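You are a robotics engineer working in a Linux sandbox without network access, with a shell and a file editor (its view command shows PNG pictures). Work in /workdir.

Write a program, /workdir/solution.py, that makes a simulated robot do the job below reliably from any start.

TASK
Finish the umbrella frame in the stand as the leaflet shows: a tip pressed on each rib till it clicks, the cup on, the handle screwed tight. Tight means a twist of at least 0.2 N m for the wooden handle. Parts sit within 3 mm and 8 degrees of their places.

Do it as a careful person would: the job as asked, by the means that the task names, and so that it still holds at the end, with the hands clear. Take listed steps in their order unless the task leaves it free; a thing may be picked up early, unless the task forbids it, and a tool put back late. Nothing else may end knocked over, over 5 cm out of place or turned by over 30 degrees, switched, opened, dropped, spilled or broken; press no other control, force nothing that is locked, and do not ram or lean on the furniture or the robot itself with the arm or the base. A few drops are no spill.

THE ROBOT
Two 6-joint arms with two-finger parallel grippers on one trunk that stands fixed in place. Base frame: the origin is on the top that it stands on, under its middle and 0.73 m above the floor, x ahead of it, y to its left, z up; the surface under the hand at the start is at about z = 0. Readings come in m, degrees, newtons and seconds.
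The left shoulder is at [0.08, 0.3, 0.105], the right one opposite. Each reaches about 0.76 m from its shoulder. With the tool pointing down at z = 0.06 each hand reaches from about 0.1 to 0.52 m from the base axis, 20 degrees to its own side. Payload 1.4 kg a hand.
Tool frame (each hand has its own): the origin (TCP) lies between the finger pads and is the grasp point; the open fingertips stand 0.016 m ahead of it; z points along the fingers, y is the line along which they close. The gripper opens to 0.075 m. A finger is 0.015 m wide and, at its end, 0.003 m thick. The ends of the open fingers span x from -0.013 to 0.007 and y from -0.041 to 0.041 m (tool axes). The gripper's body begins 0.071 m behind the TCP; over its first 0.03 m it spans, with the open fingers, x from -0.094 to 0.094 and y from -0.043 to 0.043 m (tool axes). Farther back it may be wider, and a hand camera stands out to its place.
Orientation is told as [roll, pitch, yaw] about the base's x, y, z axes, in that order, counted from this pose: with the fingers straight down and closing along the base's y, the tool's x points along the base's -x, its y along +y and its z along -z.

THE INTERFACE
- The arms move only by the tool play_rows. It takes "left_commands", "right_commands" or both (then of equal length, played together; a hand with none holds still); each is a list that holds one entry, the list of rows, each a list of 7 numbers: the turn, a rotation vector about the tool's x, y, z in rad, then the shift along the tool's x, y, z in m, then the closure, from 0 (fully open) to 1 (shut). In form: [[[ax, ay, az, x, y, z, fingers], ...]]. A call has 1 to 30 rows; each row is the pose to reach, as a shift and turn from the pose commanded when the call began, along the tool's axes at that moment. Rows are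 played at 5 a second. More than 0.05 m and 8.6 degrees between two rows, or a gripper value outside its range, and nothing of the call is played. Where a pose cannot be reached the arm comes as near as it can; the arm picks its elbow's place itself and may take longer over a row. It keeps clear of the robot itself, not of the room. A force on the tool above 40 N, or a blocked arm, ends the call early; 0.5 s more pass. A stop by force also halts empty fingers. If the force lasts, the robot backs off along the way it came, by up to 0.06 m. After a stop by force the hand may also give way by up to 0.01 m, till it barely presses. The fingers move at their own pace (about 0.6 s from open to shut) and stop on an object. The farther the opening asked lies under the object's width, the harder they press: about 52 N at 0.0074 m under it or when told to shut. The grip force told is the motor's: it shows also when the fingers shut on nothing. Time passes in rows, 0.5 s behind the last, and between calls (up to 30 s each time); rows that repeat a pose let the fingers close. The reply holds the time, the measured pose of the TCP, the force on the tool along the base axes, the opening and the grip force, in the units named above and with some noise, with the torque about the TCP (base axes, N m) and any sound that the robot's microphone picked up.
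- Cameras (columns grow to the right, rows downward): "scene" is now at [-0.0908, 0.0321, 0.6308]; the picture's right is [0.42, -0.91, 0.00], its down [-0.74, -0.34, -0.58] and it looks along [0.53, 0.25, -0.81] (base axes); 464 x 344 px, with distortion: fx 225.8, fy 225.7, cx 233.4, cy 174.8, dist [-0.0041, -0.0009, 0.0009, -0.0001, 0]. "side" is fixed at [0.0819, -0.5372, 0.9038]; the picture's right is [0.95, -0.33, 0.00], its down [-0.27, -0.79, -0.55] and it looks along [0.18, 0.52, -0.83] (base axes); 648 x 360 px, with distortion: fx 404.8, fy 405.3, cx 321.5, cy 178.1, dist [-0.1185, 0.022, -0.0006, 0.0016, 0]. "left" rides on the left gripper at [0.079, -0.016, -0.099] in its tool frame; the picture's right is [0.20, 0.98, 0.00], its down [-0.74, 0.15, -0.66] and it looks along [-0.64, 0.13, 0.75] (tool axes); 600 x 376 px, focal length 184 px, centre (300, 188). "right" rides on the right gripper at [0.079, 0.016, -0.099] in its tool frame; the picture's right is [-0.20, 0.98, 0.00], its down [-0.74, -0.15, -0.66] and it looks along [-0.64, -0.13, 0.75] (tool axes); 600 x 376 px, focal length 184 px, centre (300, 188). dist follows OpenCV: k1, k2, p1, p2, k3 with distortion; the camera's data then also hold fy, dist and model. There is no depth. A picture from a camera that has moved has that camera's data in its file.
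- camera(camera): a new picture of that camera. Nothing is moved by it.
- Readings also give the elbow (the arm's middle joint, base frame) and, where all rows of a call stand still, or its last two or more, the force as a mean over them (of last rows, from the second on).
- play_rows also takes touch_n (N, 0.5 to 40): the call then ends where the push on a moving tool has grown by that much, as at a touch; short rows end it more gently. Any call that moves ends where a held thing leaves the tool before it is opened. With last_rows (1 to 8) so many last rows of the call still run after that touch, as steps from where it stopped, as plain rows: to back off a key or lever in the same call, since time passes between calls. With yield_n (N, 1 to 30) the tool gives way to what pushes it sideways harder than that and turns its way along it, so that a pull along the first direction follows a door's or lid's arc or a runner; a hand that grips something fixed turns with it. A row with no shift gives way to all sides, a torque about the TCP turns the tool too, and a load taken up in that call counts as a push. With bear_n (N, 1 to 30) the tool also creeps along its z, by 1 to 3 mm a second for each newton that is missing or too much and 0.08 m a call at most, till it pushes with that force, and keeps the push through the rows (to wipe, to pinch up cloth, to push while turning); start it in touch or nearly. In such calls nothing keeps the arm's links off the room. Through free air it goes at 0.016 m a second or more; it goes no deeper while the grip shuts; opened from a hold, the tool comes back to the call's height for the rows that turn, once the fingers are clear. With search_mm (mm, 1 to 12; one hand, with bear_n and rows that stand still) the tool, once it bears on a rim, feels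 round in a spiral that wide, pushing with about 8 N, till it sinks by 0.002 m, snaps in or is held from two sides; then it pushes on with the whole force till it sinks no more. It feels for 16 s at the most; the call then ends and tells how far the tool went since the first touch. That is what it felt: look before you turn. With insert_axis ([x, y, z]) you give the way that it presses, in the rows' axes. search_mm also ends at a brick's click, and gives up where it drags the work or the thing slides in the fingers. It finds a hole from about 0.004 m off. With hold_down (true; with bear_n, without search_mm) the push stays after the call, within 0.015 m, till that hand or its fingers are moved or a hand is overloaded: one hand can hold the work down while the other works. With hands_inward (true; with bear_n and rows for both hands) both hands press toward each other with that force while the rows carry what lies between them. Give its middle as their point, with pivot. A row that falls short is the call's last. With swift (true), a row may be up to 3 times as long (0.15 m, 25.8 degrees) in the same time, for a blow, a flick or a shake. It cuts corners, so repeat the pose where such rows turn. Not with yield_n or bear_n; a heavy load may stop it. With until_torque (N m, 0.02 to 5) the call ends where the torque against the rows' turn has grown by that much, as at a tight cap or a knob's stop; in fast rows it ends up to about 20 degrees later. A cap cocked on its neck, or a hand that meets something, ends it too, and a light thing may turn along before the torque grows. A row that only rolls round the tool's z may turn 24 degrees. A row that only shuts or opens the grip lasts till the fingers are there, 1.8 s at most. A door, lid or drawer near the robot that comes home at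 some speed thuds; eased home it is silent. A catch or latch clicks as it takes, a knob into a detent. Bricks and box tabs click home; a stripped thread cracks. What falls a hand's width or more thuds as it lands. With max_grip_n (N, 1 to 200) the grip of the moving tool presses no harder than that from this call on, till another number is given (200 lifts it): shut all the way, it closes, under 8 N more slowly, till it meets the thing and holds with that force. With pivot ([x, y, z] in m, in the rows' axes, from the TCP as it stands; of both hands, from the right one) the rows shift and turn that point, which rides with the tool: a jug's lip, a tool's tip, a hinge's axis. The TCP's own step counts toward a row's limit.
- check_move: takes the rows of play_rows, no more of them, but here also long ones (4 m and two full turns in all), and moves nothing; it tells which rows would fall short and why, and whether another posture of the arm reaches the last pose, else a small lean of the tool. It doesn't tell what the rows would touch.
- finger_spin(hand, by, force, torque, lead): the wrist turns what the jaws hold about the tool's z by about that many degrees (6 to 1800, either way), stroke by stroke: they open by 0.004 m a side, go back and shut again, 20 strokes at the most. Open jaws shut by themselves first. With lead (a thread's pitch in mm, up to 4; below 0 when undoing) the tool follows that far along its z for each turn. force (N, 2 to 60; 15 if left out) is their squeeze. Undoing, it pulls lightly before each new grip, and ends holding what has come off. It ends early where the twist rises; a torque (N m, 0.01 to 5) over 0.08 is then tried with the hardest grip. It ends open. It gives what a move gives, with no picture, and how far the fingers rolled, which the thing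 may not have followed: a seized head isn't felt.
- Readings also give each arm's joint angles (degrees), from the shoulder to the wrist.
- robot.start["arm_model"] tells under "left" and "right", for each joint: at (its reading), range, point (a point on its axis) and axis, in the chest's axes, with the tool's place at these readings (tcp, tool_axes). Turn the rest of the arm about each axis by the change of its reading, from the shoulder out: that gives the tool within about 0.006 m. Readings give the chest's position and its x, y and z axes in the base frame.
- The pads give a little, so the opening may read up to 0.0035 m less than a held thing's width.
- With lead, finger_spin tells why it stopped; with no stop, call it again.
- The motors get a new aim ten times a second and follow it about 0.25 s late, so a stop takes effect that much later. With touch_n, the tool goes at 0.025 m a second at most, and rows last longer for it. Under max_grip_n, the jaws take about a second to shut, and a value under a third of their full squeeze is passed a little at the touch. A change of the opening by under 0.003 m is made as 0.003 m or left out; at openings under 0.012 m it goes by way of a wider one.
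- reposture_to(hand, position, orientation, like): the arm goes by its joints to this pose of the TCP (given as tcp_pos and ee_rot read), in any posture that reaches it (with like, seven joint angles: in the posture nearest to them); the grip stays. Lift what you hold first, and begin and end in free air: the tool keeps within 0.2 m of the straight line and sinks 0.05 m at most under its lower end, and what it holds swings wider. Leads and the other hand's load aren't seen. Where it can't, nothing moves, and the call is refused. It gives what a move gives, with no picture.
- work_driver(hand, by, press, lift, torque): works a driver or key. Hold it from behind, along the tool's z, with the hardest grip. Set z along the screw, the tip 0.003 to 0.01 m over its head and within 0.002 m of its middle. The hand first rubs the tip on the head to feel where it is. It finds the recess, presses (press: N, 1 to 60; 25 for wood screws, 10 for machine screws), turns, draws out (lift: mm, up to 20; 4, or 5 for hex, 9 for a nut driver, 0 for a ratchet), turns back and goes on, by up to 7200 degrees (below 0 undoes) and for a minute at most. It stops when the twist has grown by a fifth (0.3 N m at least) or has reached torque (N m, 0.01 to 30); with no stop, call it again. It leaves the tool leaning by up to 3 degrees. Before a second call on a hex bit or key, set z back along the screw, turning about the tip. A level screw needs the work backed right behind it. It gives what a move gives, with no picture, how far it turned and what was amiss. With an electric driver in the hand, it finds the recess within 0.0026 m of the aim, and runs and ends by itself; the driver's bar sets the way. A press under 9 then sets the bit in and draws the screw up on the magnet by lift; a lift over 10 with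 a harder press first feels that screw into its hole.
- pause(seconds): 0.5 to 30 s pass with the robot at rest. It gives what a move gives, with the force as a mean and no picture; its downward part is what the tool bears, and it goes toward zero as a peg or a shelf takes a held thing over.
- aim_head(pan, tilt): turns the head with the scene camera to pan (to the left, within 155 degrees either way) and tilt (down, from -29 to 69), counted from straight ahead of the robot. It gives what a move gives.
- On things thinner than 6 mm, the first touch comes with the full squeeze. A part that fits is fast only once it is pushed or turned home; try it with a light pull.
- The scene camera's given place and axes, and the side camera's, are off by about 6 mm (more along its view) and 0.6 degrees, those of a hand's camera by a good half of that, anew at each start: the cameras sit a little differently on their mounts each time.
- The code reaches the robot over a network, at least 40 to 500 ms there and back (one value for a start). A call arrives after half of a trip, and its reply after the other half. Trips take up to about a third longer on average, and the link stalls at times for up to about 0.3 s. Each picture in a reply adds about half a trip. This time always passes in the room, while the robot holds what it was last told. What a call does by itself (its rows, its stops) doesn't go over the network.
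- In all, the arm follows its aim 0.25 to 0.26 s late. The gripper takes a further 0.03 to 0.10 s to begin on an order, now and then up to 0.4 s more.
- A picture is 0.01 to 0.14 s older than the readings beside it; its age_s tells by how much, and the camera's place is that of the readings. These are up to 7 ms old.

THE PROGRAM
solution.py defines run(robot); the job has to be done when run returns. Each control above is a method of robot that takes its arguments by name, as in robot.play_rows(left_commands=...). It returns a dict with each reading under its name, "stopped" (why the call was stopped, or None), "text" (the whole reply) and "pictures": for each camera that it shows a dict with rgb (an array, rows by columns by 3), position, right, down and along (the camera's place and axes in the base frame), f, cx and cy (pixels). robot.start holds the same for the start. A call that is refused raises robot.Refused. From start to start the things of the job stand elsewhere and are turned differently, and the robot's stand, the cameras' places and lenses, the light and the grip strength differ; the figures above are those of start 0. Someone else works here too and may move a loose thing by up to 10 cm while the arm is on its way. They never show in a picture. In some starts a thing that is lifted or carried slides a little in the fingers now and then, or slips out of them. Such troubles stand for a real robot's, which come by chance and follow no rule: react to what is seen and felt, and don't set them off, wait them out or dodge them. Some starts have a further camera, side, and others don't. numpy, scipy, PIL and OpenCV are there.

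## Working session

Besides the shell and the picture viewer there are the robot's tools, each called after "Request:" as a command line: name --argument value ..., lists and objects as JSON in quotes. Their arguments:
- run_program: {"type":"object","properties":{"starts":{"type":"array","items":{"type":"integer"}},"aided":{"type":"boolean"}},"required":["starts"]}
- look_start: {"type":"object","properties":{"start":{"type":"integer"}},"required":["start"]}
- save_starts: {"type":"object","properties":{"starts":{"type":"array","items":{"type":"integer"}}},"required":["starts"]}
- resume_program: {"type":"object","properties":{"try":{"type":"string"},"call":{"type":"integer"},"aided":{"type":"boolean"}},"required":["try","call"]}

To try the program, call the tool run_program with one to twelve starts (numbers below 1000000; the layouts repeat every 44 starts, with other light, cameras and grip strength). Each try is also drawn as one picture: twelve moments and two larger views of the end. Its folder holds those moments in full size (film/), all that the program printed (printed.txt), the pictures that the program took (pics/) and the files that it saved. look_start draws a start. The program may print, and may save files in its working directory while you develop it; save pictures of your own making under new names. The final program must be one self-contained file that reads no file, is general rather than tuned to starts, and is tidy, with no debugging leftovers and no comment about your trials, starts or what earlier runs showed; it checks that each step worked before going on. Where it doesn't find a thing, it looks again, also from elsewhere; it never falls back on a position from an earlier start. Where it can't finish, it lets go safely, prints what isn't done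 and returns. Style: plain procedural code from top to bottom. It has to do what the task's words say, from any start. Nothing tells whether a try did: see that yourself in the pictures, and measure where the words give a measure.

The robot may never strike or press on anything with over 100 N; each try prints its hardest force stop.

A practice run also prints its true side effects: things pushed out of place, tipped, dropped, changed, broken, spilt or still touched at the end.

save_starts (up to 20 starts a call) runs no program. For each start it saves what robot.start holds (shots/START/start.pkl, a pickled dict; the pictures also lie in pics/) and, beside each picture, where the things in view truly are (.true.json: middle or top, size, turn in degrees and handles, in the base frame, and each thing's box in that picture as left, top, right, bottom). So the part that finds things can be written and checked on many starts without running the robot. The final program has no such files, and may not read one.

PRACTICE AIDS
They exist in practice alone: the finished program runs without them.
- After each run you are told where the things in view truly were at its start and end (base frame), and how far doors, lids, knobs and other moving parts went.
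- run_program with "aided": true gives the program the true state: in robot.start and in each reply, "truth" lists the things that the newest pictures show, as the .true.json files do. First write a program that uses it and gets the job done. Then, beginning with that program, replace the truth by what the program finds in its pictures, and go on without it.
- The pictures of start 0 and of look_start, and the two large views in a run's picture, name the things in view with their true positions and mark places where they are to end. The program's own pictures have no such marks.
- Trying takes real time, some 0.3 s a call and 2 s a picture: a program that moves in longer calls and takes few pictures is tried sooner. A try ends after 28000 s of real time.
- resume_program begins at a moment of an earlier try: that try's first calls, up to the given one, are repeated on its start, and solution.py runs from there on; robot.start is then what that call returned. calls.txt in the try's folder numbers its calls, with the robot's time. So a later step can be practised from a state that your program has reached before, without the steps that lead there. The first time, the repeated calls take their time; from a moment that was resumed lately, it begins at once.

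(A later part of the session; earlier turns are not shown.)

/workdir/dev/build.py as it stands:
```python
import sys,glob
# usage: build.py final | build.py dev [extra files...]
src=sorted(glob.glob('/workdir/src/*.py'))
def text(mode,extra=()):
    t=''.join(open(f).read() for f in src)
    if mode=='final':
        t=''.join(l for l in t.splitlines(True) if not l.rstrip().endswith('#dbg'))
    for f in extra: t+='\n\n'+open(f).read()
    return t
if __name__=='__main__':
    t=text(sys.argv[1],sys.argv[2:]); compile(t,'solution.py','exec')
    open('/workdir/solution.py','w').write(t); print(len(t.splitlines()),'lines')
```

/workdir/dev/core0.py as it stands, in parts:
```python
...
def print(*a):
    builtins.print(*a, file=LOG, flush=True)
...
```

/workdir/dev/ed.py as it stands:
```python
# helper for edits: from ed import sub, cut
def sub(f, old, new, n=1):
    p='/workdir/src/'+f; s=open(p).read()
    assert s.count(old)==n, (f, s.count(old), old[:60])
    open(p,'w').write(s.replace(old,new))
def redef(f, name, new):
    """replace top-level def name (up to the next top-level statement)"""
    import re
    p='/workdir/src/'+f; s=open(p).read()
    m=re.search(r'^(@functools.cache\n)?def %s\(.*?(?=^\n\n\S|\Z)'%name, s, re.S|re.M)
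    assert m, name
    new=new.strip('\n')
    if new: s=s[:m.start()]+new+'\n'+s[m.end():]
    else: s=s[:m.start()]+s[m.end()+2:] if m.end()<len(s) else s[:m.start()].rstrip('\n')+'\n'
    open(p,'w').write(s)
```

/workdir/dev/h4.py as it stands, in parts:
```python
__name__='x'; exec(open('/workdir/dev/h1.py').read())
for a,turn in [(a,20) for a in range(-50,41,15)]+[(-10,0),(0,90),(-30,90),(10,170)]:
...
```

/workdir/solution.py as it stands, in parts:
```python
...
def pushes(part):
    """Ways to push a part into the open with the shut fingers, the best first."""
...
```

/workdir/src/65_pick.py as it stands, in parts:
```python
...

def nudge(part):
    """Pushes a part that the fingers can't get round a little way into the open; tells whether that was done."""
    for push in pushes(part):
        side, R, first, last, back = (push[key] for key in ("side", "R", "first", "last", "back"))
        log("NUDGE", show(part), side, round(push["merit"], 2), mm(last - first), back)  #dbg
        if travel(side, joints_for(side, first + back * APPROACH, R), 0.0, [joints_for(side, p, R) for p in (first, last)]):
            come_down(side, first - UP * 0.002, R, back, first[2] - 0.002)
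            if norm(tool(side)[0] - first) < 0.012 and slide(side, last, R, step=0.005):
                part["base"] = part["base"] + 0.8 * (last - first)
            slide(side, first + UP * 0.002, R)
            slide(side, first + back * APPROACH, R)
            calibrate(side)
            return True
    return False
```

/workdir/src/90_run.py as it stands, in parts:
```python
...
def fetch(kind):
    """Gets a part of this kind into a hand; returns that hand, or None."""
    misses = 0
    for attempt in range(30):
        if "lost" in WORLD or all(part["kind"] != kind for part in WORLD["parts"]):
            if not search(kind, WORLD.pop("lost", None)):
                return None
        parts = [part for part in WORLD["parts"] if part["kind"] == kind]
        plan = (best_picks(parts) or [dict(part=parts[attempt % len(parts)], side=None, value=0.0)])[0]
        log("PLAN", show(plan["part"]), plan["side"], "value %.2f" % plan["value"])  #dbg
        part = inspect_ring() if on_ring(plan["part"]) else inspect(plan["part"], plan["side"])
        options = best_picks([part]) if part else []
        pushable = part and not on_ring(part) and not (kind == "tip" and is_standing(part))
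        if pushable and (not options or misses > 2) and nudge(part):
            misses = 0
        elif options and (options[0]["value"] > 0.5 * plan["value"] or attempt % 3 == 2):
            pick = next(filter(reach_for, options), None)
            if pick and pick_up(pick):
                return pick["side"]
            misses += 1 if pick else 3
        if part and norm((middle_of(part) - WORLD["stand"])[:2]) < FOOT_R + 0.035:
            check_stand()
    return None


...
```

```bash
cd /workdir; python3 - <<'P'
import sys
sys.path.insert(0,'/workdir/dev')
from ed import sub
sub('65_pick.py','''def nudge(part):
    """Pushes a part that the fingers can't get round a little way into the open; tells whether that was done."""
    for push in pushes(part):
''','''def nudge(part, least):
    """Pushes a part that the fingers can't get round a little way into the open, by a push of at least this merit; tells whether it did."""
    for push in [push for push in pushes(part) if push["merit"] > least]:
''')
sub('90_run.py','and nudge(part):','and nudge(part, least=-1.2 - 0.15 * attempt):')
P
mkdir -p dev/bak/060 && cp src/*.py dev/bak/060/ && python3 dev/build.py final && cp solution.py dev/bak/solution_060.py
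grep -n -i -E "dbg|log\(|truth|pickle|open\(|traceback|start [0-9]" solution.py; awk 'length>150{print FILENAME": "FNR": "length}' solution.py
python3 - <<'P'
import ast,re
s=open('/workdir/solution.py').read(); t=ast.parse(s)
names=[n.name for n in t.body if isinstance(n,ast.FunctionDef)]
for n in t.body:
    if isinstance(n,ast.Assign):
        for x in ast.walk(n.targets[0]):
            if isinstance(x,ast.Name): names.append(x.id)
    if isinstance(n,(ast.Import,ast.ImportFrom)):
        names+= [a.asname or a.name for a in n.names]
print([n for n in names if len(re.findall(r'\b'+n+r'\b',s))<2])
# unused locals
for f in t.body:
    if isinstance(f,ast.FunctionDef):
        st={x.id for x in ast.walk(f) if isinstance(x,ast.Name) and isinstance(x.ctx,ast.Store)}|{a.arg for a in f.args.args}
        ld={x.id for x in ast.walk(f) if isinstance(x,ast.Name) and isinstance(x.ctx,ast.Load)}
        if st-ld-{'_'}: print(f.name, st-ld-{'_'})
import builtins
allowed=set(names)|set(dir(builtins))
for f in t.body:
    if isinstance(f,ast.FunctionDef):
        st={x.id for x in ast.walk(f) if isinstance(x,ast.Name) and isinstance(x.ctx,ast.Store)}|{x.arg for x in ast.walk(f) if isinstance(x,ast.arg)}|{x.name for x in ast.walk(f) if isinstance(x,(ast.FunctionDef,ast.ExceptHandler))}
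        ld={x.id for x in ast.walk(f) if isinstance(x,ast.Name) and isinstance(x.ctx,ast.Load)}
        if ld-st-allowed: print('UNDEFINED',f.name, ld-st-allowed)
P
diff dev/bak/solution_057.py solution.py | head -150; df -h /workdir | tail -1
```

```text
2289 lines
1136:        logs = np.log(view["rgb"] + 6)
1141:        logs = logs - WORLD["table"].get(view["camera"], np.log(np.float32([135, 149, 130])))
['run']
975,977c975,977
< def look_at_stand(side):
<     """A picture from a hand, placed by the stand in it; None where the stand isn't made out."""
<     view, known = look(side), len(ARM[side]["seen"])
---
> def by_stand(view):
>     """A hand's view, placed by the stand in it; None where the stand isn't made out."""
>     side, known = view["side"], len(ARM[view["side"]]["seen"])
983a984,987
> def look_at_stand(side):
>     return by_stand(look(side))
> 
> 
1209c1213
<     """The height of a part's middle where it rests with this axis on what is under it."""
---
>     """The height of a part's middle where it rests with this axis on what is under it; one that lies level may lie right against an edge."""
1213c1217
<     return (support_under(middles[:, None] + points) - points[:, 2]).max(1)
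---
>     return (support_under(middles[:, None] + points, -0.004 * (abs(axis[2]) < 0.1)) - points[:, 2]).max(1)
1250c1254
<             score = score - 0.04 - 0.3 * (support_under(points + uphill, 0.002) <= support_under(points - uphill))
---
>             score = score - (0.08 if kind == "tip" else 0.04) - 0.3 * (support_under(points + uphill, 0.002) <= support_under(points - uphill))
1371a1376,1384
> def check_stand():
>     """Finds the stand anew, which a hand that worked next to it may have shifted."""
>     views = views_of(WORLD["stand"] + UP * RING_TOP, 2)
>     for _ in range(3):
>         placed = list(filter(None, map(by_stand, views)))
>         if not (placed and follow_stand(placed)):
>             break
> 
> 
1634,1642c1647,1656
<     """The shifts that would take a part along what it lies on toward open ground, each with how open it ends."""
<     ways = []
<     for way, far in itertools.product(map(heading, np.arange(18) * math.pi / 9), (0.02, 0.035, 0.06)):
<         course = middle_of(part) * [1, 1, 0] + np.outer(np.linspace(0.012, far, 4), way) + UP * (floor + 0.005)
<         if gap(np.c_[course, np.full(4, 0.002)], room) > 0:
<             above = np.array([[*course[-1, :2], 0.06, 0.0]])
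<             reach = min(norm(course[-1] - arm_base(side)) for side in SIGN)
<             openness = min(gap(above, room), apart(above, BODY)) / 0.06 - 0.3 * (support_under(course[-1], 0.03) > floor)
<             ways.append((openness + 10 * far - 4 * abs(reach - 0.33) + 0.2 * RANDOM.random(), way * far))
---
>     """The shifts that would take a part along what it lies on toward open ground, each with its merit.
>     A lying part goes best square to its axis or along it."""
>     balls, ways = np.array([(x, y, floor + r, r - 0.002) for x, y, _, r in part_balls(part)]), []
>     for way, far in itertools.product(map(heading, yaw_of(part["axis"]) + np.arange(24) * math.pi / 12), (0.02, 0.035, 0.06)):
>         end = middle_of(part) * [1, 1, 0] + far * way
>         if min(gap(balls + np.r_[step * way, 0], room) for step in np.linspace(0.012, far, 4)) > min(gap(balls, room), 0) - 0.0015:
>             above, along = np.array([[*end[:2], 0.06, 0.0]]), abs(way @ part["axis"])
>             reach = min(norm(end - arm_base(side)) for side in SIGN)
>             openness = min(gap(above, room), apart(above, BODY)) / 0.06 - 0.3 * (support_under(end, 0.03) > floor)
>             ways.append((openness + 10 * far - 4 * abs(reach - 0.33) - 2 * along * (1 - along) + 0.2 * RANDOM.random(), way * far))
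1645a1660,1669
> def ease_after(part, shift):
>     """How easily a part could be picked up after a shift, from 0 to 1."""
>     known, pushed = WORLD["parts"], dict(part, base=part["base"] + shift)
>     pushed["base"][2] += resting(part["kind"], part["axis"], middle_of(pushed)[None])[0] - middle_of(pushed)[2]
>     WORLD["parts"] = [other for other in known if other is not part]
>     merit = max([0.0] + [pick["merit"] for pick in picks(pushed, HOLDS[:7])])
>     WORLD["parts"] = known
>     return min(1.0, 4 * merit)
> 
> 
1659,1661c1683,1684
<     room, floor, found = obstacles(part), float(support_under(part_balls(part)[:, :3]).min()), []
<     ways = push_ways(part, floor, room)
<     for yaw, lean, spin in itertools.product(np.radians(np.arange(0, 360, 10)), (0, 0.4, 0.7, 1.0, 1.15), np.arange(4) * math.pi / 2):
---
>     room, floor, hands, found = obstacles(part), float(support_under(part_balls(part)[:, :3]).min()), [], []
>     for yaw, lean, spin in RANDOM.random((8000, 3)) * [2 * math.pi, 1.25, 2 * math.pi]:
1665,1666c1688,1693
<         sides = [side for side in SIGN if slack(joints_for(side, at, R)) > 0]
<         for openness, shift in ways if sides else ():
---
>         hands += [(side, R, at, lean) for side in SIGN if comfort(side, joints_for(side, at, R), 0.0, room, fingers=False) > -0.8]
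>         if len(hands) > 250:
>             break
>     for openness, shift in push_ways(part, floor, room):
>         options = []
>         for side, R, at, lean in hands:
1668,1671c1695,1699
<             for side in sides if push else ():
<                 merit = min(comfort(side, joints_for(side, p, R), 0.0, room, fingers=False) for p in push["stops"])
<                 if merit > -0.15:
<                     found.append(dict(push, side=side, merit=openness + min(0.5 * merit, 5 * merit - 1) - 0.3 * lean - 10 * norm(push["first"] - at)))
---
>             merit = min(comfort(side, joints_for(side, p, R), 0.0, room, fingers=False) for p in push["stops"]) if push else -1
>             if merit > -0.15:
>                 options.append(dict(push, side=side, merit=min(0.5 * merit, 5 * merit - 1) - 0.3 * lean - 10 * norm(push["first"] - at)))
>         worth = options and openness + ease_after(part, 0.8 * shift)
>         found += [dict(push, merit=push["merit"] + worth) for push in options]
1858,1860c1886,1888
< def nudge(part):
<     """Pushes a part that the fingers can't get round a little way into the open; tells whether that was done."""
<     for push in pushes(part):
---
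> def nudge(part, least):
>     """Pushes a part that the fingers can't get round a little way into the open, by a push of at least this merit; tells whether it did."""
>     for push in [push for push in pushes(part) if push["merit"] > least]:
2201c2229
<         if pushable and (not options or misses > 2) and nudge(part):
---
>         if pushable and (not options or misses > 2) and nudge(part, least=-1.2 - 0.15 * attempt):
2207a2236,2237
>         if part and norm((middle_of(part) - WORLD["stand"])[:2]) < FOOT_R + 0.035:
>             check_stand()
/dev/vda        252G   29G   54G  35% /
```

Request:
run_program --starts '[109,110,111,112,113,114,115,116,117,118,119,304]'

```text
start 109: the program ran to its end; ended at 1289 s after 750 calls; force stops 0; side effects: none; picture: runs/060_start109/film.png
truly, at the start (base frame, m): silver tip cup middle [0.246, -0.154, 0.015], turned -28.0 degrees; red rib tip middle [0.389, 0.22, 0.017], turned -147.0 degrees; red rib tip middle [0.463, 0.051, 0.005], turned -129.0 degrees; red rib tip middle [0.312, 0.25, 0.026], turned -90.0 degrees; red rib tip middle [0.312, 0.19, 0.026], turned -90.0 degrees; red rib tip middle [0.362, 0.25, 0.026], turned -90.0 degrees; red rib tip middle [0.362, 0.19, 0.026], turned -90.0 degrees; red rib tip middle [0.134, 0.303, 0.005], turned 111.0 degrees; red rib tip middle [0.364, 0.107, 0.005], turned -137.0 degrees; wooden handle middle [0.359, -0.07, 0.015], turned 115.0 degrees; tip board middle [0.337, 0.22, 0.01], turned -90.0 degrees; tipping leaflet middle [0.555, -0.213, 0.133], turned -91.0 degrees; handle board middle [0.333, -0.169, 0.012], turned -86.0 degrees; frame stand middle [0.337, 0.02, 0.105], turned -90.0 degrees
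truly, at the end (base frame, m): silver tip cup middle [0.337, 0.02, 0.186], turned -99.0 degrees; red rib tip middle [0.337, 0.08, 0.186], turned 143.0 degrees; red rib tip middle [0.277, 0.02, 0.186], turned 132.0 degrees; red rib tip middle [0.397, 0.02, 0.186], turned -126.0 degrees; red rib tip middle [0.379, -0.022, 0.186], turned -114.0 degrees; red rib tip middle [0.379, 0.062, 0.186], turned -126.0 degrees; red rib tip middle [0.337, -0.04, 0.186], turned -63.0 degrees; red rib tip middle [0.294, -0.022, 0.186], turned -169.0 degrees; red rib tip middle [0.295, 0.063, 0.186], turned 175.0 degrees; wooden handle middle [0.337, 0.02, 0.225], turned 23.0 degrees
Handle tightened; the twist read 0.53 N m.
The frame is finished.

start 110: the program ran to its end; ended at 1044 s after 639 calls; force stops 0; side effects: none; picture: runs/060_start110/film.png
truly, at the start (base frame, m): silver tip cup middle [0.15, 0.139, 0.008], turned 129.0 degrees; red rib tip middle [0.289, 0.385, 0.005], turned -149.0 degrees; red rib tip middle [0.468, 0.345, 0.005], turned 19.0 degrees; red rib tip middle [0.262, 0.3, 0.026], turned -90.0 degrees; red rib tip middle [0.262, 0.24, 0.026], turned -90.0 degrees; red rib tip middle [0.312, 0.3, 0.026], turned -90.0 degrees; red rib tip middle [0.312, 0.24, 0.026], turned -90.0 degrees; red rib tip middle [0.388, 0.4, 0.005], turned 50.0 degrees; red rib tip middle [0.213, 0.422, 0.005], turned -166.0 degrees; wooden handle middle [0.285, -0.154, 0.027], turned -3.0 degrees; tip board middle [0.287, 0.27, 0.01], turned -90.0 degrees; tipping leaflet middle [0.508, -0.175, 0.133], turned -94.0 degrees; handle board middle [0.263, -0.111, 0.012], turned -106.0 degrees; frame stand middle [0.287, 0.07, 0.105], turned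 -90.0 degrees
truly, at the end (base frame, m): silver tip cup middle [0.287, 0.07, 0.186], turned 79.0 degrees; red rib tip middle [0.287, 0.13, 0.186], turned 172.0 degrees; red rib tip middle [0.244, 0.028, 0.186], turned 175.0 degrees; red rib tip middle [0.33, 0.112, 0.186], turned -67.0 degrees; red rib tip middle [0.347, 0.07, 0.186], turned -141.0 degrees; red rib tip middle [0.329, 0.028, 0.186], turned 146.0 degrees; red rib tip middle [0.286, 0.01, 0.186], turned -138.0 degrees; red rib tip middle [0.227, 0.071, 0.186], turned 115.0 degrees; red rib tip middle [0.245, 0.113, 0.186], turned 177.0 degrees; wooden handle middle [0.287, 0.07, 0.225], turned 121.0 degrees
Handle tightened; the twist read 0.48 N m.
The frame is finished.

start 111: the program ran to its end; ended at 1448 s after 831 calls; force stops 0; side effects: none; picture: runs/060_start111/film.png
truly, at the start (base frame, m): silver tip cup middle [0.256, -0.196, 0.008], turned -126.0 degrees; red rib tip middle [0.484, 0.053, 0.005], turned 163.0 degrees; red rib tip middle [0.247, 0.296, 0.005], turned 88.0 degrees; red rib tip middle [0.362, 0.2, 0.026], turned -90.0 degrees; red rib tip middle [0.362, 0.14, 0.026], turned -90.0 degrees; red rib tip middle [0.412, 0.2, 0.026], turned -90.0 degrees; red rib tip middle [0.412, 0.14, 0.026], turned -90.0 degrees; red rib tip middle [0.327, 0.153, 0.017], turned -99.0 degrees; red rib tip middle [0.252, 0.094, 0.005], turned -23.0 degrees; wooden handle middle [0.337, -0.286, 0.015], turned 2.0 degrees; handle board middle [0.363, -0.21, 0.012], turned -75.0 degrees; tip board middle [0.387, 0.17, 0.01], turned -90.0 degrees; tipping leaflet middle [0.623, -0.303, 0.133], turned -88.0 degrees; frame stand middle [0.387, -0.03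, 0.105], turned -90.0 degrees
truly, at the end (base frame, m): silver tip cup middle [0.387, -0.031, 0.186], turned -145.0 degrees; red rib tip middle [0.429, -0.073, 0.186], turned 154.0 degrees; red rib tip middle [0.386, -0.09, 0.186], turned 82.0 degrees; red rib tip middle [0.327, -0.03, 0.186], turned -94.0 degrees; red rib tip middle [0.429, 0.012, 0.186], turned -52.0 degrees; red rib tip middle [0.387, 0.03, 0.186], turned -67.0 degrees; red rib tip middle [0.344, 0.013, 0.186], turned -126.0 degrees; red rib tip middle [0.344, -0.072, 0.186], turned -26.0 degrees; wooden handle middle [0.387, -0.03, 0.225], turned -98.0 degrees
Handle tightened; the twist read 0.53 N m.
The frame is finished.

start 112: the program ran to its end; ended at 1487 s after 882 calls; force stops 0; side effects: none; picture: runs/060_start112/film.png
truly, at the start (base frame, m): silver tip cup middle [0.266, -0.056, 0.008], turned 2.0 degrees; red rib tip middle [0.387, 0.411, 0.005], turned -89.0 degrees; red rib tip middle [0.503, 0.14, 0.005], turned -116.0 degrees; red rib tip middle [0.364, 0.305, 0.026], turned -94.0 degrees; red rib tip middle [0.36, 0.245, 0.026], turned -94.0 degrees; red rib tip middle [0.414, 0.302, 0.026], turned -94.0 degrees; red rib tip middle [0.41, 0.242, 0.026], turned -94.0 degrees; red rib tip middle [0.195, 0.209, 0.005], turned 141.0 degrees; red rib tip middle [0.463, 0.39, 0.005], turned -166.0 degrees; wooden handle middle [0.455, -0.055, 0.015], turned -156.0 degrees; tip board middle [0.387, 0.273, 0.01], turned -94.0 degrees; handle board middle [0.379, -0.133, 0.012], turned -91.0 degrees; frame stand middle [0.387, 0.07, 0.105], turned -90.0 degrees; tipping leaflet middle [0.631, -0.209, 0.133], turned -89.0 degrees
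truly, at the end (base frame, m): silver tip cup middle [0.388, 0.071, 0.186], turned -23.0 degrees; red rib tip middle [0.388, 0.131, 0.186], turned -164.0 degrees; red rib tip middle [0.346, 0.113, 0.186], turned 174.0 degrees; red rib tip middle [0.43, 0.028, 0.186], turned -175.0 degrees; red rib tip middle [0.388, 0.011, 0.186], turned -130.0 degrees; red rib tip middle [0.448, 0.071, 0.186], turned -43.0 degrees; red rib tip middle [0.43, 0.113, 0.186], turned -73.0 degrees; red rib tip middle [0.328, 0.071, 0.186], turned 62.0 degrees; red rib tip middle [0.345, 0.029, 0.186], turned 162.0 degrees; wooden handle middle [0.388, 0.071, 0.225], turned -126.0 degrees
Handle tightened; the twist read 0.55 N m.
The frame is finished.

start 113: the program ran to its end; ended at 1233 s after 734 calls; force stops 0; side effects: none; picture: runs/060_start113/film.png
truly, at the start (base frame, m): silver tip cup middle [0.084, -0.04, 0.008], turned 78.0 degrees; red rib tip middle [0.356, 0.353, 0.005], turned 119.0 degrees; red rib tip middle [0.106, 0.154, 0.005], turned -33.0 degrees; red rib tip middle [0.212, 0.25, 0.026], turned -90.0 degrees; red rib tip middle [0.212, 0.19, 0.026], turned -90.0 degrees; red rib tip middle [0.262, 0.25, 0.026], turned -90.0 degrees; red rib tip middle [0.262, 0.19, 0.026], turned -90.0 degrees; red rib tip middle [0.288, 0.321, 0.005], turned -71.0 degrees; red rib tip middle [0.037, 0.092, 0.005], turned 25.0 degrees; wooden handle middle [0.1, 0.066, 0.015], turned -26.0 degrees; tipping leaflet middle [0.462, -0.227, 0.133], turned -90.0 degrees; handle board middle [0.219, -0.148, 0.012], turned -96.0 degrees; tip board middle [0.237, 0.22, 0.01], turned -90.0 degrees; frame stand middle [0.237, 0.02, 0.105], turned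 -90.0 degrees
truly, at the end (base frame, m): silver tip cup middle [0.237, 0.021, 0.186], turned 3.0 degrees; red rib tip middle [0.193, -0.021, 0.186], turned 21.0 degrees; red rib tip middle [0.238, 0.081, 0.186], turned -141.0 degrees; red rib tip middle [0.278, -0.022, 0.186], turned -88.0 degrees; red rib tip middle [0.296, 0.02, 0.186], turned -35.0 degrees; red rib tip middle [0.235, -0.039, 0.186], turned -121.0 degrees; red rib tip middle [0.28, 0.062, 0.186], turned -46.0 degrees; red rib tip middle [0.176, 0.022, 0.186], turned 175.0 degrees; red rib tip middle [0.195, 0.064, 0.186], turned -120.0 degrees; wooden handle middle [0.236, 0.021, 0.225], turned 83.0 degrees
Handle tightened; the twist read 0.51 N m.
The frame is finished.

start 114: the program ran to its end; ended at 1500 s after 754 calls; force stops 0; side effects: none; picture: runs/060_start114/film.png
truly, at the start (base frame, m): silver tip cup middle [0.356, -0.239, 0.008], turned 60.0 degrees; red rib tip middle [0.232, 0.118, 0.005], turned -134.0 degrees; red rib tip middle [0.58, 0.144, 0.005], turned -40.0 degrees; red rib tip middle [0.362, 0.25, 0.026], turned -90.0 degrees; red rib tip middle [0.362, 0.19, 0.026], turned -90.0 degrees; red rib tip middle [0.412, 0.25, 0.026], turned -90.0 degrees; red rib tip middle [0.412, 0.19, 0.026], turned -90.0 degrees; red rib tip middle [0.249, 0.036, 0.005], turned -178.0 degrees; red rib tip middle [0.207, 0.124, 0.005], turned 71.0 degrees; wooden handle middle [0.508, -0.004, 0.015], turned -99.0 degrees; tip board middle [0.387, 0.22, 0.01], turned -90.0 degrees; handle board middle [0.373, -0.157, 0.012], turned -98.0 degrees; tipping leaflet middle [0.624, -0.249, 0.133], turned -92.0 degrees; frame stand middle [0.387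, 0.02, 0.105], turned -90.0 degrees
truly, at the end (base frame, m): silver tip cup middle [0.388, 0.021, 0.186], turned 107.0 degrees; red rib tip middle [0.346, -0.022, 0.186], turned -119.0 degrees; red rib tip middle [0.344, 0.062, 0.186], turned -165.0 degrees; red rib tip middle [0.43, -0.021, 0.186], turned -126.0 degrees; red rib tip middle [0.327, 0.02, 0.186], turned -33.0 degrees; red rib tip middle [0.447, 0.021, 0.186], turned -125.0 degrees; red rib tip middle [0.388, -0.039, 0.186], turned -137.0 degrees; red rib tip middle [0.387, 0.081, 0.186], turned -96.0 degrees; red rib tip middle [0.429, 0.064, 0.186], turned 65.0 degrees; wooden handle middle [0.387, 0.021, 0.225], turned 131.0 degrees
Handle tightened; the twist read 0.47 N m.
The frame is finished.

start 115: the program ran to its end; ended at 1286 s after 710 calls; force stops 1, the hardest at 40 N; side effects: none; picture: runs/060_start115/film.png
truly, at the start (base frame, m): silver tip cup middle [0.409, -0.034, 0.008], turned 90.0 degrees; red rib tip middle [0.155, 0.284, 0.005], turned -79.0 degrees; red rib tip middle [0.312, 0.3, 0.026], turned -90.0 degrees; red rib tip middle [0.312, 0.24, 0.026], turned -90.0 degrees; red rib tip middle [0.362, 0.3, 0.026], turned -90.0 degrees; red rib tip middle [0.362, 0.24, 0.026], turned -90.0 degrees; red rib tip middle [0.215, 0.128, 0.005], turned 11.0 degrees; red rib tip middle [0.479, 0.114, 0.005], turned 117.0 degrees; wooden handle middle [0.24, -0.057, 0.015], turned -20.0 degrees; tip board middle [0.337, 0.27, 0.01], turned -90.0 degrees; tipping leaflet middle [0.581, -0.199, 0.133], turned -91.0 degrees; handle board middle [0.315, -0.129, 0.012], turned -91.0 degrees; frame stand middle [0.337, 0.07, 0.105], turned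 -90.0 degrees
truly, at the end (base frame, m): silver tip cup middle [0.337, 0.07, 0.186], turned 18.0 degrees; red rib tip middle [0.277, 0.07, 0.186], turned 39.0 degrees; red rib tip middle [0.295, 0.112, 0.186], turned 161.0 degrees; red rib tip middle [0.337, 0.13, 0.186], turned -126.0 degrees; red rib tip middle [0.379, 0.112, 0.186], turned -114.0 degrees; red rib tip middle [0.397, 0.07, 0.186], turned -127.0 degrees; red rib tip middle [0.379, 0.028, 0.186], turned -126.0 degrees; red rib tip middle [0.337, 0.01, 0.186], turned 166.0 degrees; red rib tip middle [0.295, 0.028, 0.186], turned 167.0 degrees; wooden handle middle [0.337, 0.07, 0.225], turned -143.0 degrees
Handle tightened; the twist read 0.49 N m.
The frame is finished.

start 116: the program ran to its end; ended at 1162 s after 684 calls; force stops 0; side effects: none; picture: runs/060_start116/film.png
truly, at the start (base frame, m): silver tip cup middle [0.256, -0.1, 0.015], turned -21.0 degrees; red rib tip middle [0.187, 0.131, 0.005], turned -112.0 degrees; red rib tip middle [0.443, 0.118, 0.005], turned -136.0 degrees; red rib tip middle [0.312, 0.3, 0.026], turned -90.0 degrees; red rib tip middle [0.312, 0.24, 0.026], turned -90.0 degrees; red rib tip middle [0.362, 0.3, 0.026], turned -90.0 degrees; red rib tip middle [0.362, 0.24, 0.026], turned -90.0 degrees; red rib tip middle [0.299, 0.403, 0.005], turned -15.0 degrees; red rib tip middle [0.239, 0.394, 0.005], turned 29.0 degrees; wooden handle middle [0.408, -0.057, 0.026], turned 131.0 degrees; tip board middle [0.337, 0.27, 0.01], turned -90.0 degrees; tipping leaflet middle [0.567, -0.183, 0.133], turned -88.0 degrees; handle board middle [0.345, -0.091, 0.012], turned -92.0 degrees; frame stand middle [0.337, 0.07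, 0.105], turned -90.0 degrees
truly, at the end (base frame, m): silver tip cup middle [0.335, 0.072, 0.186], turned -80.0 degrees; red rib tip middle [0.289, 0.033, 0.186], turned 159.0 degrees; red rib tip middle [0.339, 0.132, 0.186], turned 171.0 degrees; red rib tip middle [0.33, 0.012, 0.186], turned -143.0 degrees; red rib tip middle [0.394, 0.068, 0.186], turned -130.0 degrees; red rib tip middle [0.38, 0.111, 0.186], turned -44.0 degrees; red rib tip middle [0.373, 0.027, 0.186], turned -41.0 degrees; red rib tip middle [0.296, 0.118, 0.186], turned 143.0 degrees; red rib tip middle [0.275, 0.077, 0.186], turned 58.0 degrees; wooden handle middle [0.335, 0.072, 0.225], turned -127.0 degrees
Handle tightened; the twist read 0.52 N m.
The frame is finished.

start 117: the program ran to its end; ended at 1982 s after 1082 calls; force stops 1, the hardest at 40 N; side effects: none; picture: runs/060_start117/film.png
truly, at the start (base frame, m): silver tip cup middle [0.157, 0.008, 0.008], turned -140.0 degrees; red rib tip middle [0.306, 0.247, 0.005], turned 80.0 degrees; red rib tip middle [0.376, 0.034, 0.005], turned 134.0 degrees; red rib tip middle [0.262, 0.2, 0.026], turned -90.0 degrees; red rib tip middle [0.262, 0.14, 0.026], turned -90.0 degrees; red rib tip middle [0.312, 0.2, 0.026], turned -90.0 degrees; red rib tip middle [0.312, 0.14, 0.026], turned -90.0 degrees; red rib tip middle [0.28, 0.096, 0.005], turned -176.0 degrees; red rib tip middle [0.433, 0.192, 0.005], turned 164.0 degrees; wooden handle middle [0.335, -0.155, 0.024], turned 42.0 degrees; tipping leaflet middle [0.523, -0.309, 0.133], turned -87.0 degrees; handle board middle [0.263, -0.212, 0.012], turned -73.0 degrees; tip board middle [0.287, 0.17, 0.01], turned -90.0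 degrees; frame stand middle [0.287, -0.03, 0.105], turned -90.0 degrees
truly, at the end (base frame, m): silver tip cup middle [0.287, -0.019, 0.186], turned -128.0 degrees; red rib tip middle [0.229, -0.001, 0.186], turned 15.0 degrees; red rib tip middle [0.234, -0.047, 0.186], turned 39.0 degrees; red rib tip middle [0.344, -0.036, 0.186], turned -148.0 degrees; red rib tip middle [0.315, -0.071, 0.186], turned -154.0 degrees; red rib tip middle [0.27, -0.076, 0.186], turned -107.0 degrees; red rib tip middle [0.34, 0.01, 0.186], turned -74.0 degrees; red rib tip middle [0.258, 0.034, 0.186], turned 29.0 degrees; red rib tip middle [0.304, 0.039, 0.186], turned 121.0 degrees; wooden handle middle [0.287, -0.019, 0.225], turned 99.0 degrees
Handle tightened; the twist read 0.46 N m.
The frame is finished.

start 118: the program ran to its end; ended at 1559 s after 798 calls; force stops 0; side effects: none; picture: runs/060_start118/film.png
truly, at the start (base frame, m): silver tip cup middle [0.211, 0.147, 0.008], turned 17.0 degrees; red rib tip middle [0.176, 0.12, 0.005], turned -25.0 degrees; red rib tip middle [0.312, 0.3, 0.026], turned -90.0 degrees; red rib tip middle [0.312, 0.24, 0.026], turned -90.0 degrees; red rib tip middle [0.362, 0.3, 0.026], turned -90.0 degrees; red rib tip middle [0.362, 0.24, 0.026], turned -90.0 degrees; red rib tip middle [0.231, 0.269, 0.005], turned 169.0 degrees; red rib tip middle [0.433, 0.132, 0.005], turned -104.0 degrees; wooden handle middle [0.417, -0.091, 0.015], turned 31.0 degrees; tip board middle [0.337, 0.27, 0.01], turned -90.0 degrees; tipping leaflet middle [0.572, -0.19, 0.133], turned -90.0 degrees; handle board middle [0.31, -0.128, 0.012], turned -108.0 degrees; frame stand middle [0.337, 0.07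, 0.105], turned -90.0 degrees
truly, at the end (base frame, m): silver tip cup middle [0.336, 0.071, 0.186], turned -20.0 degrees; red rib tip middle [0.377, 0.028, 0.186], turned -83.0 degrees; red rib tip middle [0.276, 0.073, 0.186], turned -150.0 degrees; red rib tip middle [0.38, 0.112, 0.186], turned -116.0 degrees; red rib tip middle [0.338, 0.131, 0.186], turned -127.0 degrees; red rib tip middle [0.396, 0.07, 0.186], turned 157.0 degrees; red rib tip middle [0.295, 0.115, 0.186], turned -128.0 degrees; red rib tip middle [0.293, 0.03, 0.186], turned -68.0 degrees; red rib tip middle [0.335, 0.011, 0.186], turned 135.0 degrees; wooden handle middle [0.336, 0.071, 0.225], turned 136.0 degrees
Handle tightened; the twist read 0.46 N m.
The frame is finished.

start 119: the program ran to its end; ended at 1654 s after 938 calls; force stops 0; side effects: none; picture: runs/060_start119/film.png
truly, at the start (base frame, m): silver tip cup middle [0.171, 0.028, 0.008], turned 37.0 degrees; red rib tip middle [0.393, 0.183, 0.017], turned 36.0 degrees; red rib tip middle [0.364, 0.099, 0.005], turned -64.0 degrees; red rib tip middle [0.312, 0.25, 0.026], turned -90.0 degrees; red rib tip middle [0.312, 0.19, 0.026], turned -90.0 degrees; red rib tip middle [0.362, 0.25, 0.026], turned -90.0 degrees; red rib tip middle [0.362, 0.19, 0.026], turned -90.0 degrees; red rib tip middle [0.243, 0.048, 0.005], turned 81.0 degrees; red rib tip middle [0.285, 0.304, 0.005], turned -51.0 degrees; wooden handle middle [0.417, -0.162, 0.015], turned -41.0 degrees; tip board middle [0.337, 0.22, 0.01], turned -90.0 degrees; tipping leaflet middle [0.569, -0.229, 0.133], turned -89.0 degrees; handle board middle [0.309, -0.174, 0.012], turned -118.0 degrees; frame stand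 middle [0.337, 0.02, 0.105], turned -90.0 degrees
truly, at the end (base frame, m): silver tip cup middle [0.337, 0.02, 0.186], turned 64.0 degrees; red rib tip middle [0.294, -0.022, 0.186], turned 170.0 degrees; red rib tip middle [0.397, 0.02, 0.186], turned 92.0 degrees; red rib tip middle [0.277, 0.02, 0.186], turned -94.0 degrees; red rib tip middle [0.295, 0.063, 0.186], turned -139.0 degrees; red rib tip middle [0.337, 0.08, 0.186], turned -51.0 degrees; red rib tip middle [0.379, 0.062, 0.186], turned -126.0 degrees; red rib tip middle [0.379, -0.022, 0.186], turned 68.0 degrees; red rib tip middle [0.337, -0.04, 0.186], turned -171.0 degrees; wooden handle middle [0.337, 0.02, 0.225], turned -142.0 degrees
Handle tightened; the twist read 0.49 N m.
The frame is finished.

start 304: the program ran to its end; ended at 1321 s after 770 calls; force stops 0; side effects: none; picture: runs/060_start304/film.png
truly, at the start (base frame, m): silver tip cup middle [0.281, -0.217, 0.008], turned 83.0 degrees; red rib tip middle [0.55, 0.032, 0.005], turned -64.0 degrees; red rib tip middle [0.362, 0.25, 0.026], turned -90.0 degrees; red rib tip middle [0.362, 0.19, 0.026], turned -90.0 degrees; red rib tip middle [0.412, 0.25, 0.026], turned -90.0 degrees; red rib tip middle [0.412, 0.19, 0.026], turned -90.0 degrees; red rib tip middle [0.231, 0.014, 0.005], turned -9.0 degrees; red rib tip middle [0.47, 0.005, 0.005], turned -80.0 degrees; wooden handle middle [0.495, -0.133, 0.015], turned -12.0 degrees; tip board middle [0.387, 0.22, 0.01], turned -90.0 degrees; handle board middle [0.387, -0.17, 0.012], turned -90.0 degrees; tipping leaflet middle [0.622, -0.222, 0.133], turned -90.0 degrees; frame stand middle [0.387, 0.02, 0.105], turned -90.0 degrees
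truly, at the end (base frame, m): silver tip cup middle [0.385, 0.018, 0.186], turned 130.0 degrees; red rib tip middle [0.325, 0.021, 0.186], turned 88.0 degrees; red rib tip middle [0.34, -0.022, 0.186], turned -150.0 degrees; red rib tip middle [0.445, 0.015, 0.186], turned -159.0 degrees; red rib tip middle [0.381, -0.042, 0.186], turned -102.0 degrees; red rib tip middle [0.425, -0.027, 0.186], turned -130.0 degrees; red rib tip middle [0.429, 0.058, 0.186], turned -68.0 degrees; red rib tip middle [0.344, 0.063, 0.186], turned 151.0 degrees; red rib tip middle [0.388, 0.078, 0.186], turned -104.0 degrees; wooden handle middle [0.385, 0.018, 0.225], turned 159.0 degrees
Handle tightened; the twist read 0.49 N m.
The frame is finished.
```

```bash
cd /workdir; sed -n 1,40p dev/endviews.py; sed -n 1,60p dev/ribview.py; sed -n 1,60p dev/tipheight.py; sed -n 1,40p dev/callpics.py; for s in 109 110 111 112 113 114 115 116 117 118 119 304; do echo "$s: $(grep aim_head runs/060_start$s/calls.txt | cut -c1-12 | tr '\n' ' ')"; done; grep -n -i "force on\|limit" runs/060_start115/calls.txt runs/060_start117/calls.txt | cut -c1-250; head -5 runs/060_start117/calls.txt | cut -c1-250
```

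```text
# usage: endviews.py RUN start:x,y ... : the last hand pictures, cropped round the frame's top
import sys, glob, json, numpy as np, cv2
rows=[]
for a in sys.argv[2:]:
    s,xy=a.split(':'); c=np.array([*map(float,xy.split(',')),0.19]); ims=[]
    for f in sorted(glob.glob(f'/workdir/runs/{sys.argv[1]}_start{s}/pics/*.png'),key=lambda f:-int(f.split('/')[-1].split('_')[0]))[:4]:
        j=json.load(open(f[:-4]+'.json')); X=np.array([j['right'],j['down'],j['along']])@(c-j['position'])
        u,v=j['f']*X[0]/X[2]+j['cx'],j['f']*X[1]/X[2]+j['cy']; h=int(min(190,j['f']*0.105/np.linalg.norm(X)*1.25))
        im=cv2.resize(cv2.getRectSubPix(cv2.imread(f),(2*h,2*h),(float(u),float(v))),(380,380),interpolation=cv2.INTER_CUBIC)
        cv2.putText(im,s+' '+f.split('/')[-1][:-4],(5,18),0,0.55,(0,255,255),1); ims.append(im)
    rows.append(np.hstack(ims))
cv2.imwrite('/workdir/dev/a.png',np.vstack(rows))
# usage: ribview.py RUN start:x,y:ribx,riby ... : late hand pictures of one rib, with the place of its seated tip's ends marked
import sys, glob, json, numpy as np, cv2
rows=[]
for a in sys.argv[2:]:
    s,xy,rib=a.split(':'); c=np.array([*map(float,xy.split(',')),0.19]); r=np.array([*map(float,rib.split(',')),0.186]); ims=[]; last=None
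    for f in sorted(glob.glob(f'/workdir/runs/{sys.argv[1]}_start{s}/pics/*.png'),key=lambda f:-int(f.split('/')[-1].split('_')[0])):
        j=json.load(open(f[:-4]+'.json')); A=np.array([j['right'],j['down'],j['along']]); p=np.array(j['position'])
        def uv(w): X=A@(w-p); return np.array([j['f']*X[0]/X[2]+j['cx'],j['f']*X[1]/X[2]+j['cy']]),X[2]
        m,z=uv(r); d=np.linalg.norm(r-p)
        if z<0.03 or d>0.25 or not(20<m[0]<580 and 20<m[1]<356) or (last is not None and np.linalg.norm(p-last)<0.03): continue
        last=p; h=int(j['f']*0.06/z); k=190/h
        im=cv2.resize(cv2.getRectSubPix(cv2.imread(f),(2*h,2*h),(float(m[0]),float(m[1]))),(380,380),interpolation=cv2.INTER_CUBIC)
        cv2.circle(im,(190,190),45,(0,255,255),1)
        cv2.putText(im,s+' '+f.split('/')[-1][:-4],(5,18),0,0.55,(0,255,255),1); ims.append(im)
        if len(ims)==4: break
    rows.append(np.hstack(ims))
cv2.imwrite('/workdir/dev/a.png',np.vstack(rows))
import sys, json; sys.path.insert(0,'/workdir')
from solution import *
from PIL import Image
for s,stand,rib,names in ((37,(0.285,-0.082),(0.345,-0.085),['1003_right','848_left']),(40,(0.386,0.019),(0.427,-0.024),['1505_right']),(42,(0.337,0.07),(0.379,0.028),['790_right','785_right'])):
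    st=np.array([*stand,0.]); a=yaw_of(np.array([*rib,0.])-st); k=round(a/(math.pi/4))
    WORLD.update(stand=st,turn=a-k*math.pi/4,table={},boards=[],parts=[],tipped=set(range(8)),doubt=0); WORLD['on stud']=['cup','handle']
    for n in names:
        f=f'/workdir/runs/057_start{s}/pics/{n}'; j=json.load(open(f+'.json')); j['rgb']=np.array(Image.open(f+'.png').convert('RGB'))
        v=dict(make_view(j),camera=n.split('_')[1],arms=np.array([[9,9,9,.01]]),hands={})
        v,sc=fit_to_stand(v,st,(0.012,0.06)); v,sc=fit_to_stand(v,st,(0.003,0.012))
        print(s,n,'fit %.2f'%sc,'missing rib',k%8,[(r,round(1000*h,1),round(c,2)) for r in range(8) for h,c in [sits(v,'tip',r)]])
# usage: callpics.py RUN_start from to [max] : the pictures taken by these calls
import sys, glob, numpy as np, cv2
d='/workdir/runs/'+sys.argv[1]; a,b=int(sys.argv[2]),int(sys.argv[3]); most=int(sys.argv[4]) if len(sys.argv)>4 else 12
calls=[l.split() for l in open(d+'/calls.txt')]
cams=[c for c in calls if c[3]=='camera']
pics=sorted((f for f in glob.glob(d+'/pics/*.png') if not f.split('/')[-1].startswith('000_')),key=lambda f:int(f.split('/')[-1].split('_')[0]))
assert len(cams)==len(pics),(len(cams),len(pics))
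sel=[(c,f) for c,f in zip(cams,pics) if a<=int(c[0])<=b][-most:]; ims=[]
for c,f in sel:
    im=cv2.resize(cv2.imread(f),(480,300),interpolation=cv2.INTER_AREA); cv2.putText(im,f'{c[0]} {c[1]}s {f.split("_")[-1][:-4]}',(5,18),0,0.55,(0,255,255),2); ims.append(im)
ims+=[ims[0]*0]*(-len(ims)%3)
cv2.imwrite('/workdir/dev/'+(sys.argv[5] if len(sys.argv)>5 else 'a')+'.png',np.vstack([np.hstack(ims[i:i+3]) for i in range(0,len(ims),3)]))
109: 9 13.1 s aim 47 54.6 s ai 
110: 9 13.0 s aim 47 54.0 s ai 
111: 9 13.4 s aim 47 58.9 s ai 558 903.5 s  
112: 9 14.5 s aim 47 62.1 s ai 428 730.5 s  
113: 9 12.8 s aim 47 53.2 s ai 497 784.6 s  
114: 9 15.1 s aim 47 68.9 s ai 378 684.4 s  509 963.5 s  
115: 9 14.1 s aim 47 61.8 s ai 
116: 9 13.6 s aim 47 59.2 s ai 
117: 9 12.8 s aim 47 53.3 s ai 418 660.2 s  633 1116.6 s 676 1236.5 s 
118: 9 14.8 s aim 47 66.8 s ai 254 432.2 s  
119: 9 13.4 s aim 47 56.4 s ai 624 1021.1 s 658 1128.2 s 
304: 9 12.9 s aim 47 55.6 s ai 
1 1.6 s play_rows
2 3.3 s play_rows
3 3.3 s camera
4 5.9 s play_rows
5 7.5 s play_rows
```

View /workdir/runs/060_start111/film.png

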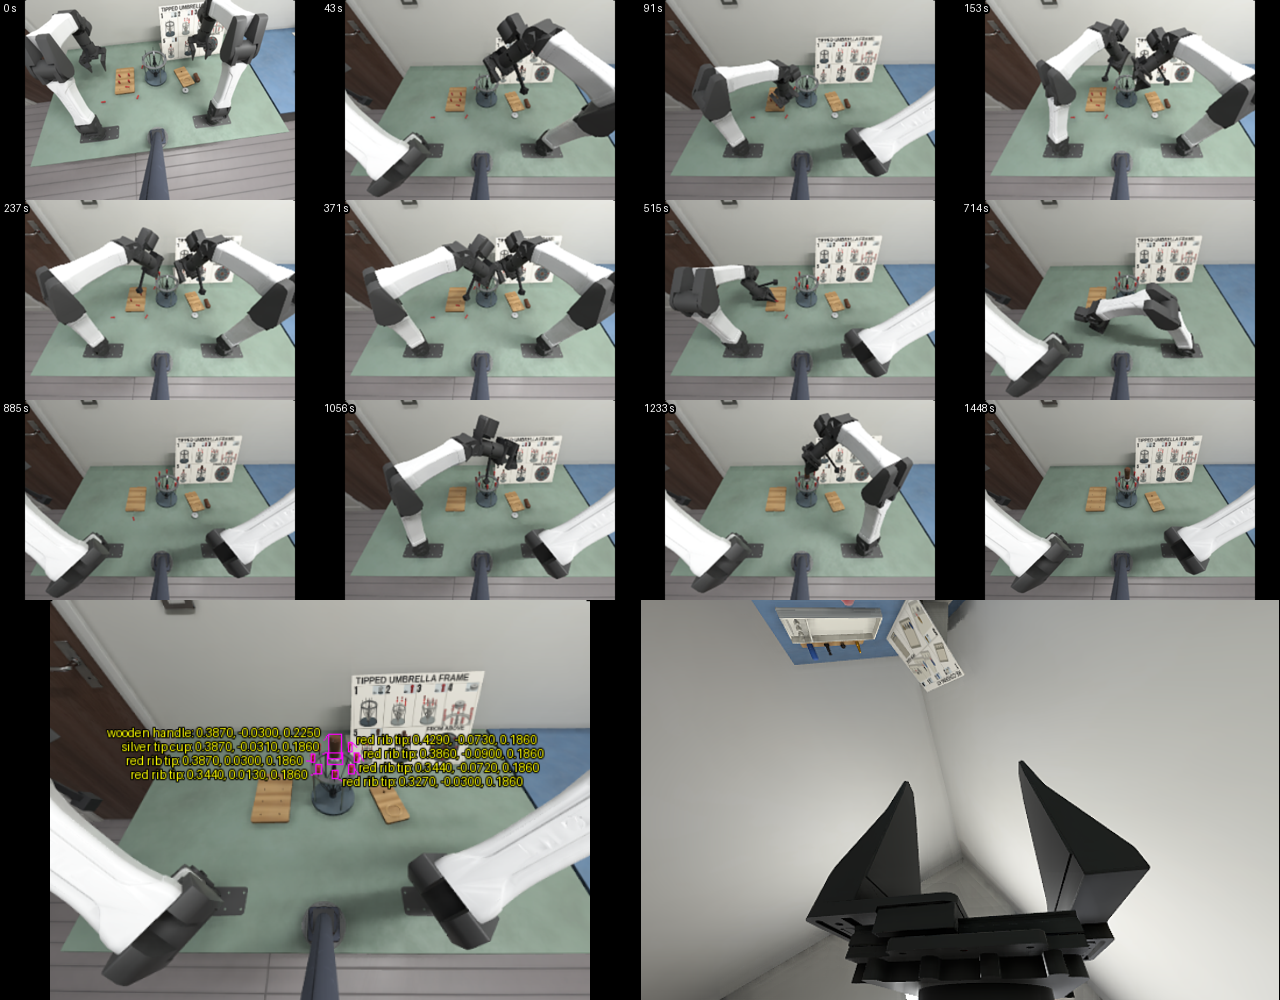

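View /workdir/runs/060_start117/film.png

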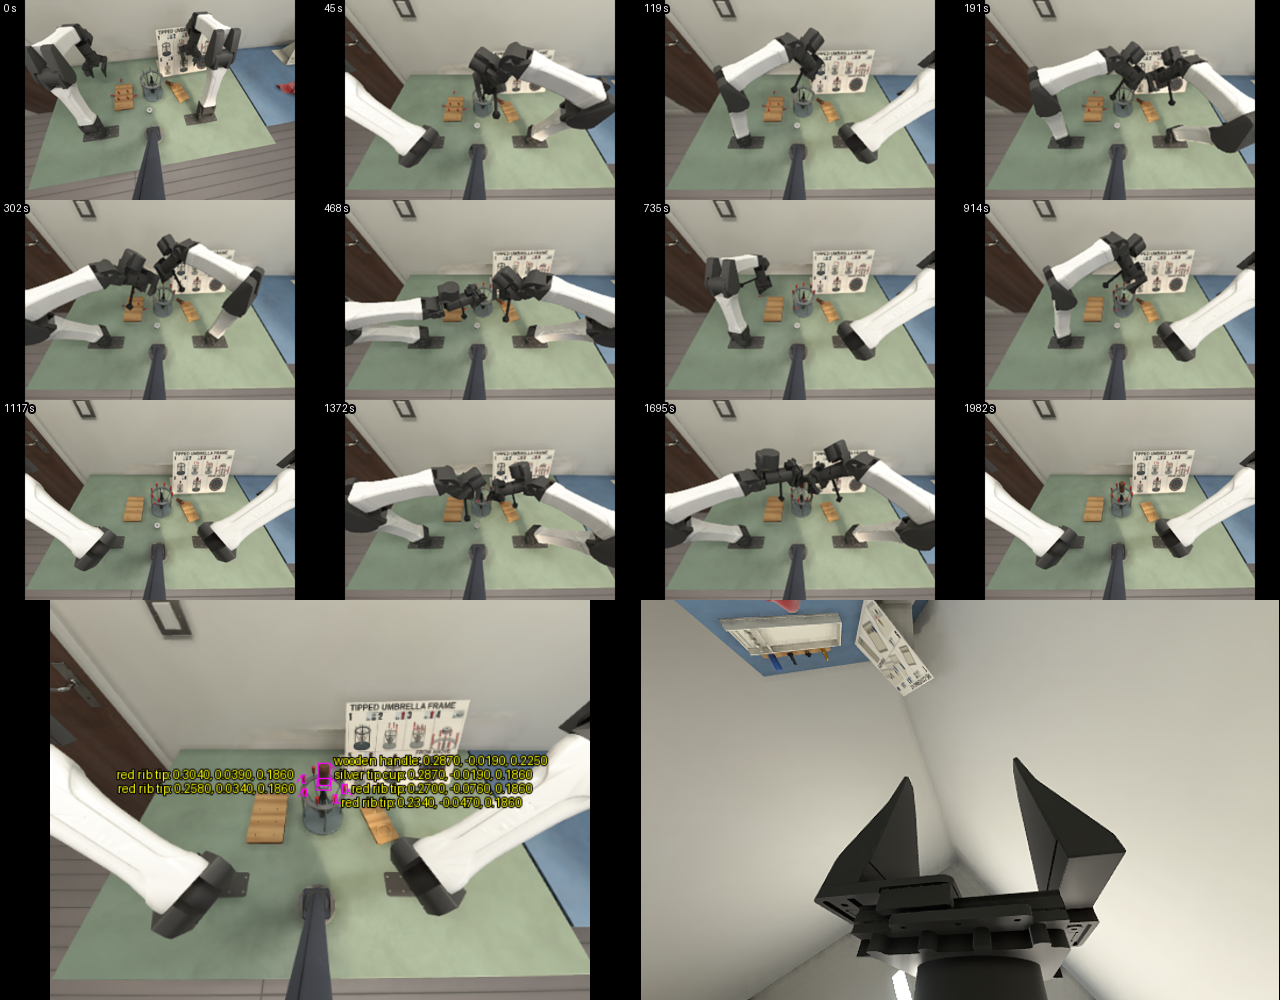

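```bash
cd /workdir; python3 dev/ribview.py 060 111:0.387,-0.03:0.447,-0.03; cp dev/a.png dev/r111.png; ls runs/060_start111/pics | sort -n | tail -12 | tr '\n' ' '; echo; grep -v "play_rows$\|camera$" runs/060_start117/calls.txt | head -40 | cut -c1-200; echo; grep -v "play_rows$\|camera$" runs/060_start115/calls.txt | head -20 | cut -c1-200; ls runs/060_start117
```

```text
788_right.json 788_right.png 789_left.json 789_left.png 790_right.json 790_right.png 794_right.json 794_right.png 795_left.json 795_left.png 890_right.json 890_right.png 
9 12.8 s aim_head
11 14.8 s reposture_to
12 14.9 s check_move
15 19.5 s check_move
18 22.0 s check_move
21 24.4 s check_move
24 26.8 s check_move
27 29.4 s check_move
29 34.1 s reposture_to
30 34.2 s check_move
33 38.6 s check_move
36 41.0 s check_move
39 43.3 s check_move
42 45.7 s check_move
45 48.4 s check_move
47 53.3 s aim_head
49 83.5 s check_move
52 87.7 s check_move
56 99.6 s check_move
67 115.9 s check_move
70 121.1 s check_move
84 138.5 s check_move
92 150.0 s check_move
95 153.8 s check_move
99 163.1 s check_move
109 177.6 s check_move
112 182.8 s check_move
133 212.3 s check_move
141 223.1 s check_move
144 227.1 s check_move
148 237.6 s check_move
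150 242.8 s check_move
160 258.6 s check_move
163 264.5 s check_move
194 304.6 s check_move
199 308.7 s check_move
204 315.9 s check_move
212 329.7 s check_move
214 334.4 s check_move
217 338.4 s check_move

9 14.1 s aim_head
11 16.3 s reposture_to
12 16.5 s check_move
15 21.0 s check_move
18 23.9 s check_move
21 26.8 s check_move
24 29.7 s check_move
27 32.9 s check_move
29 37.8 s reposture_to
30 38.0 s check_move
33 43.7 s check_move
36 46.8 s check_move
39 49.7 s check_move
42 52.7 s check_move
45 55.7 s check_move
47 61.8 s aim_head
49 85.0 s check_move
52 89.4 s check_move
56 99.3 s check_move
66 114.4 s check_move
calls.txt
film
film.png
pics
printed.txt
solution.py
```

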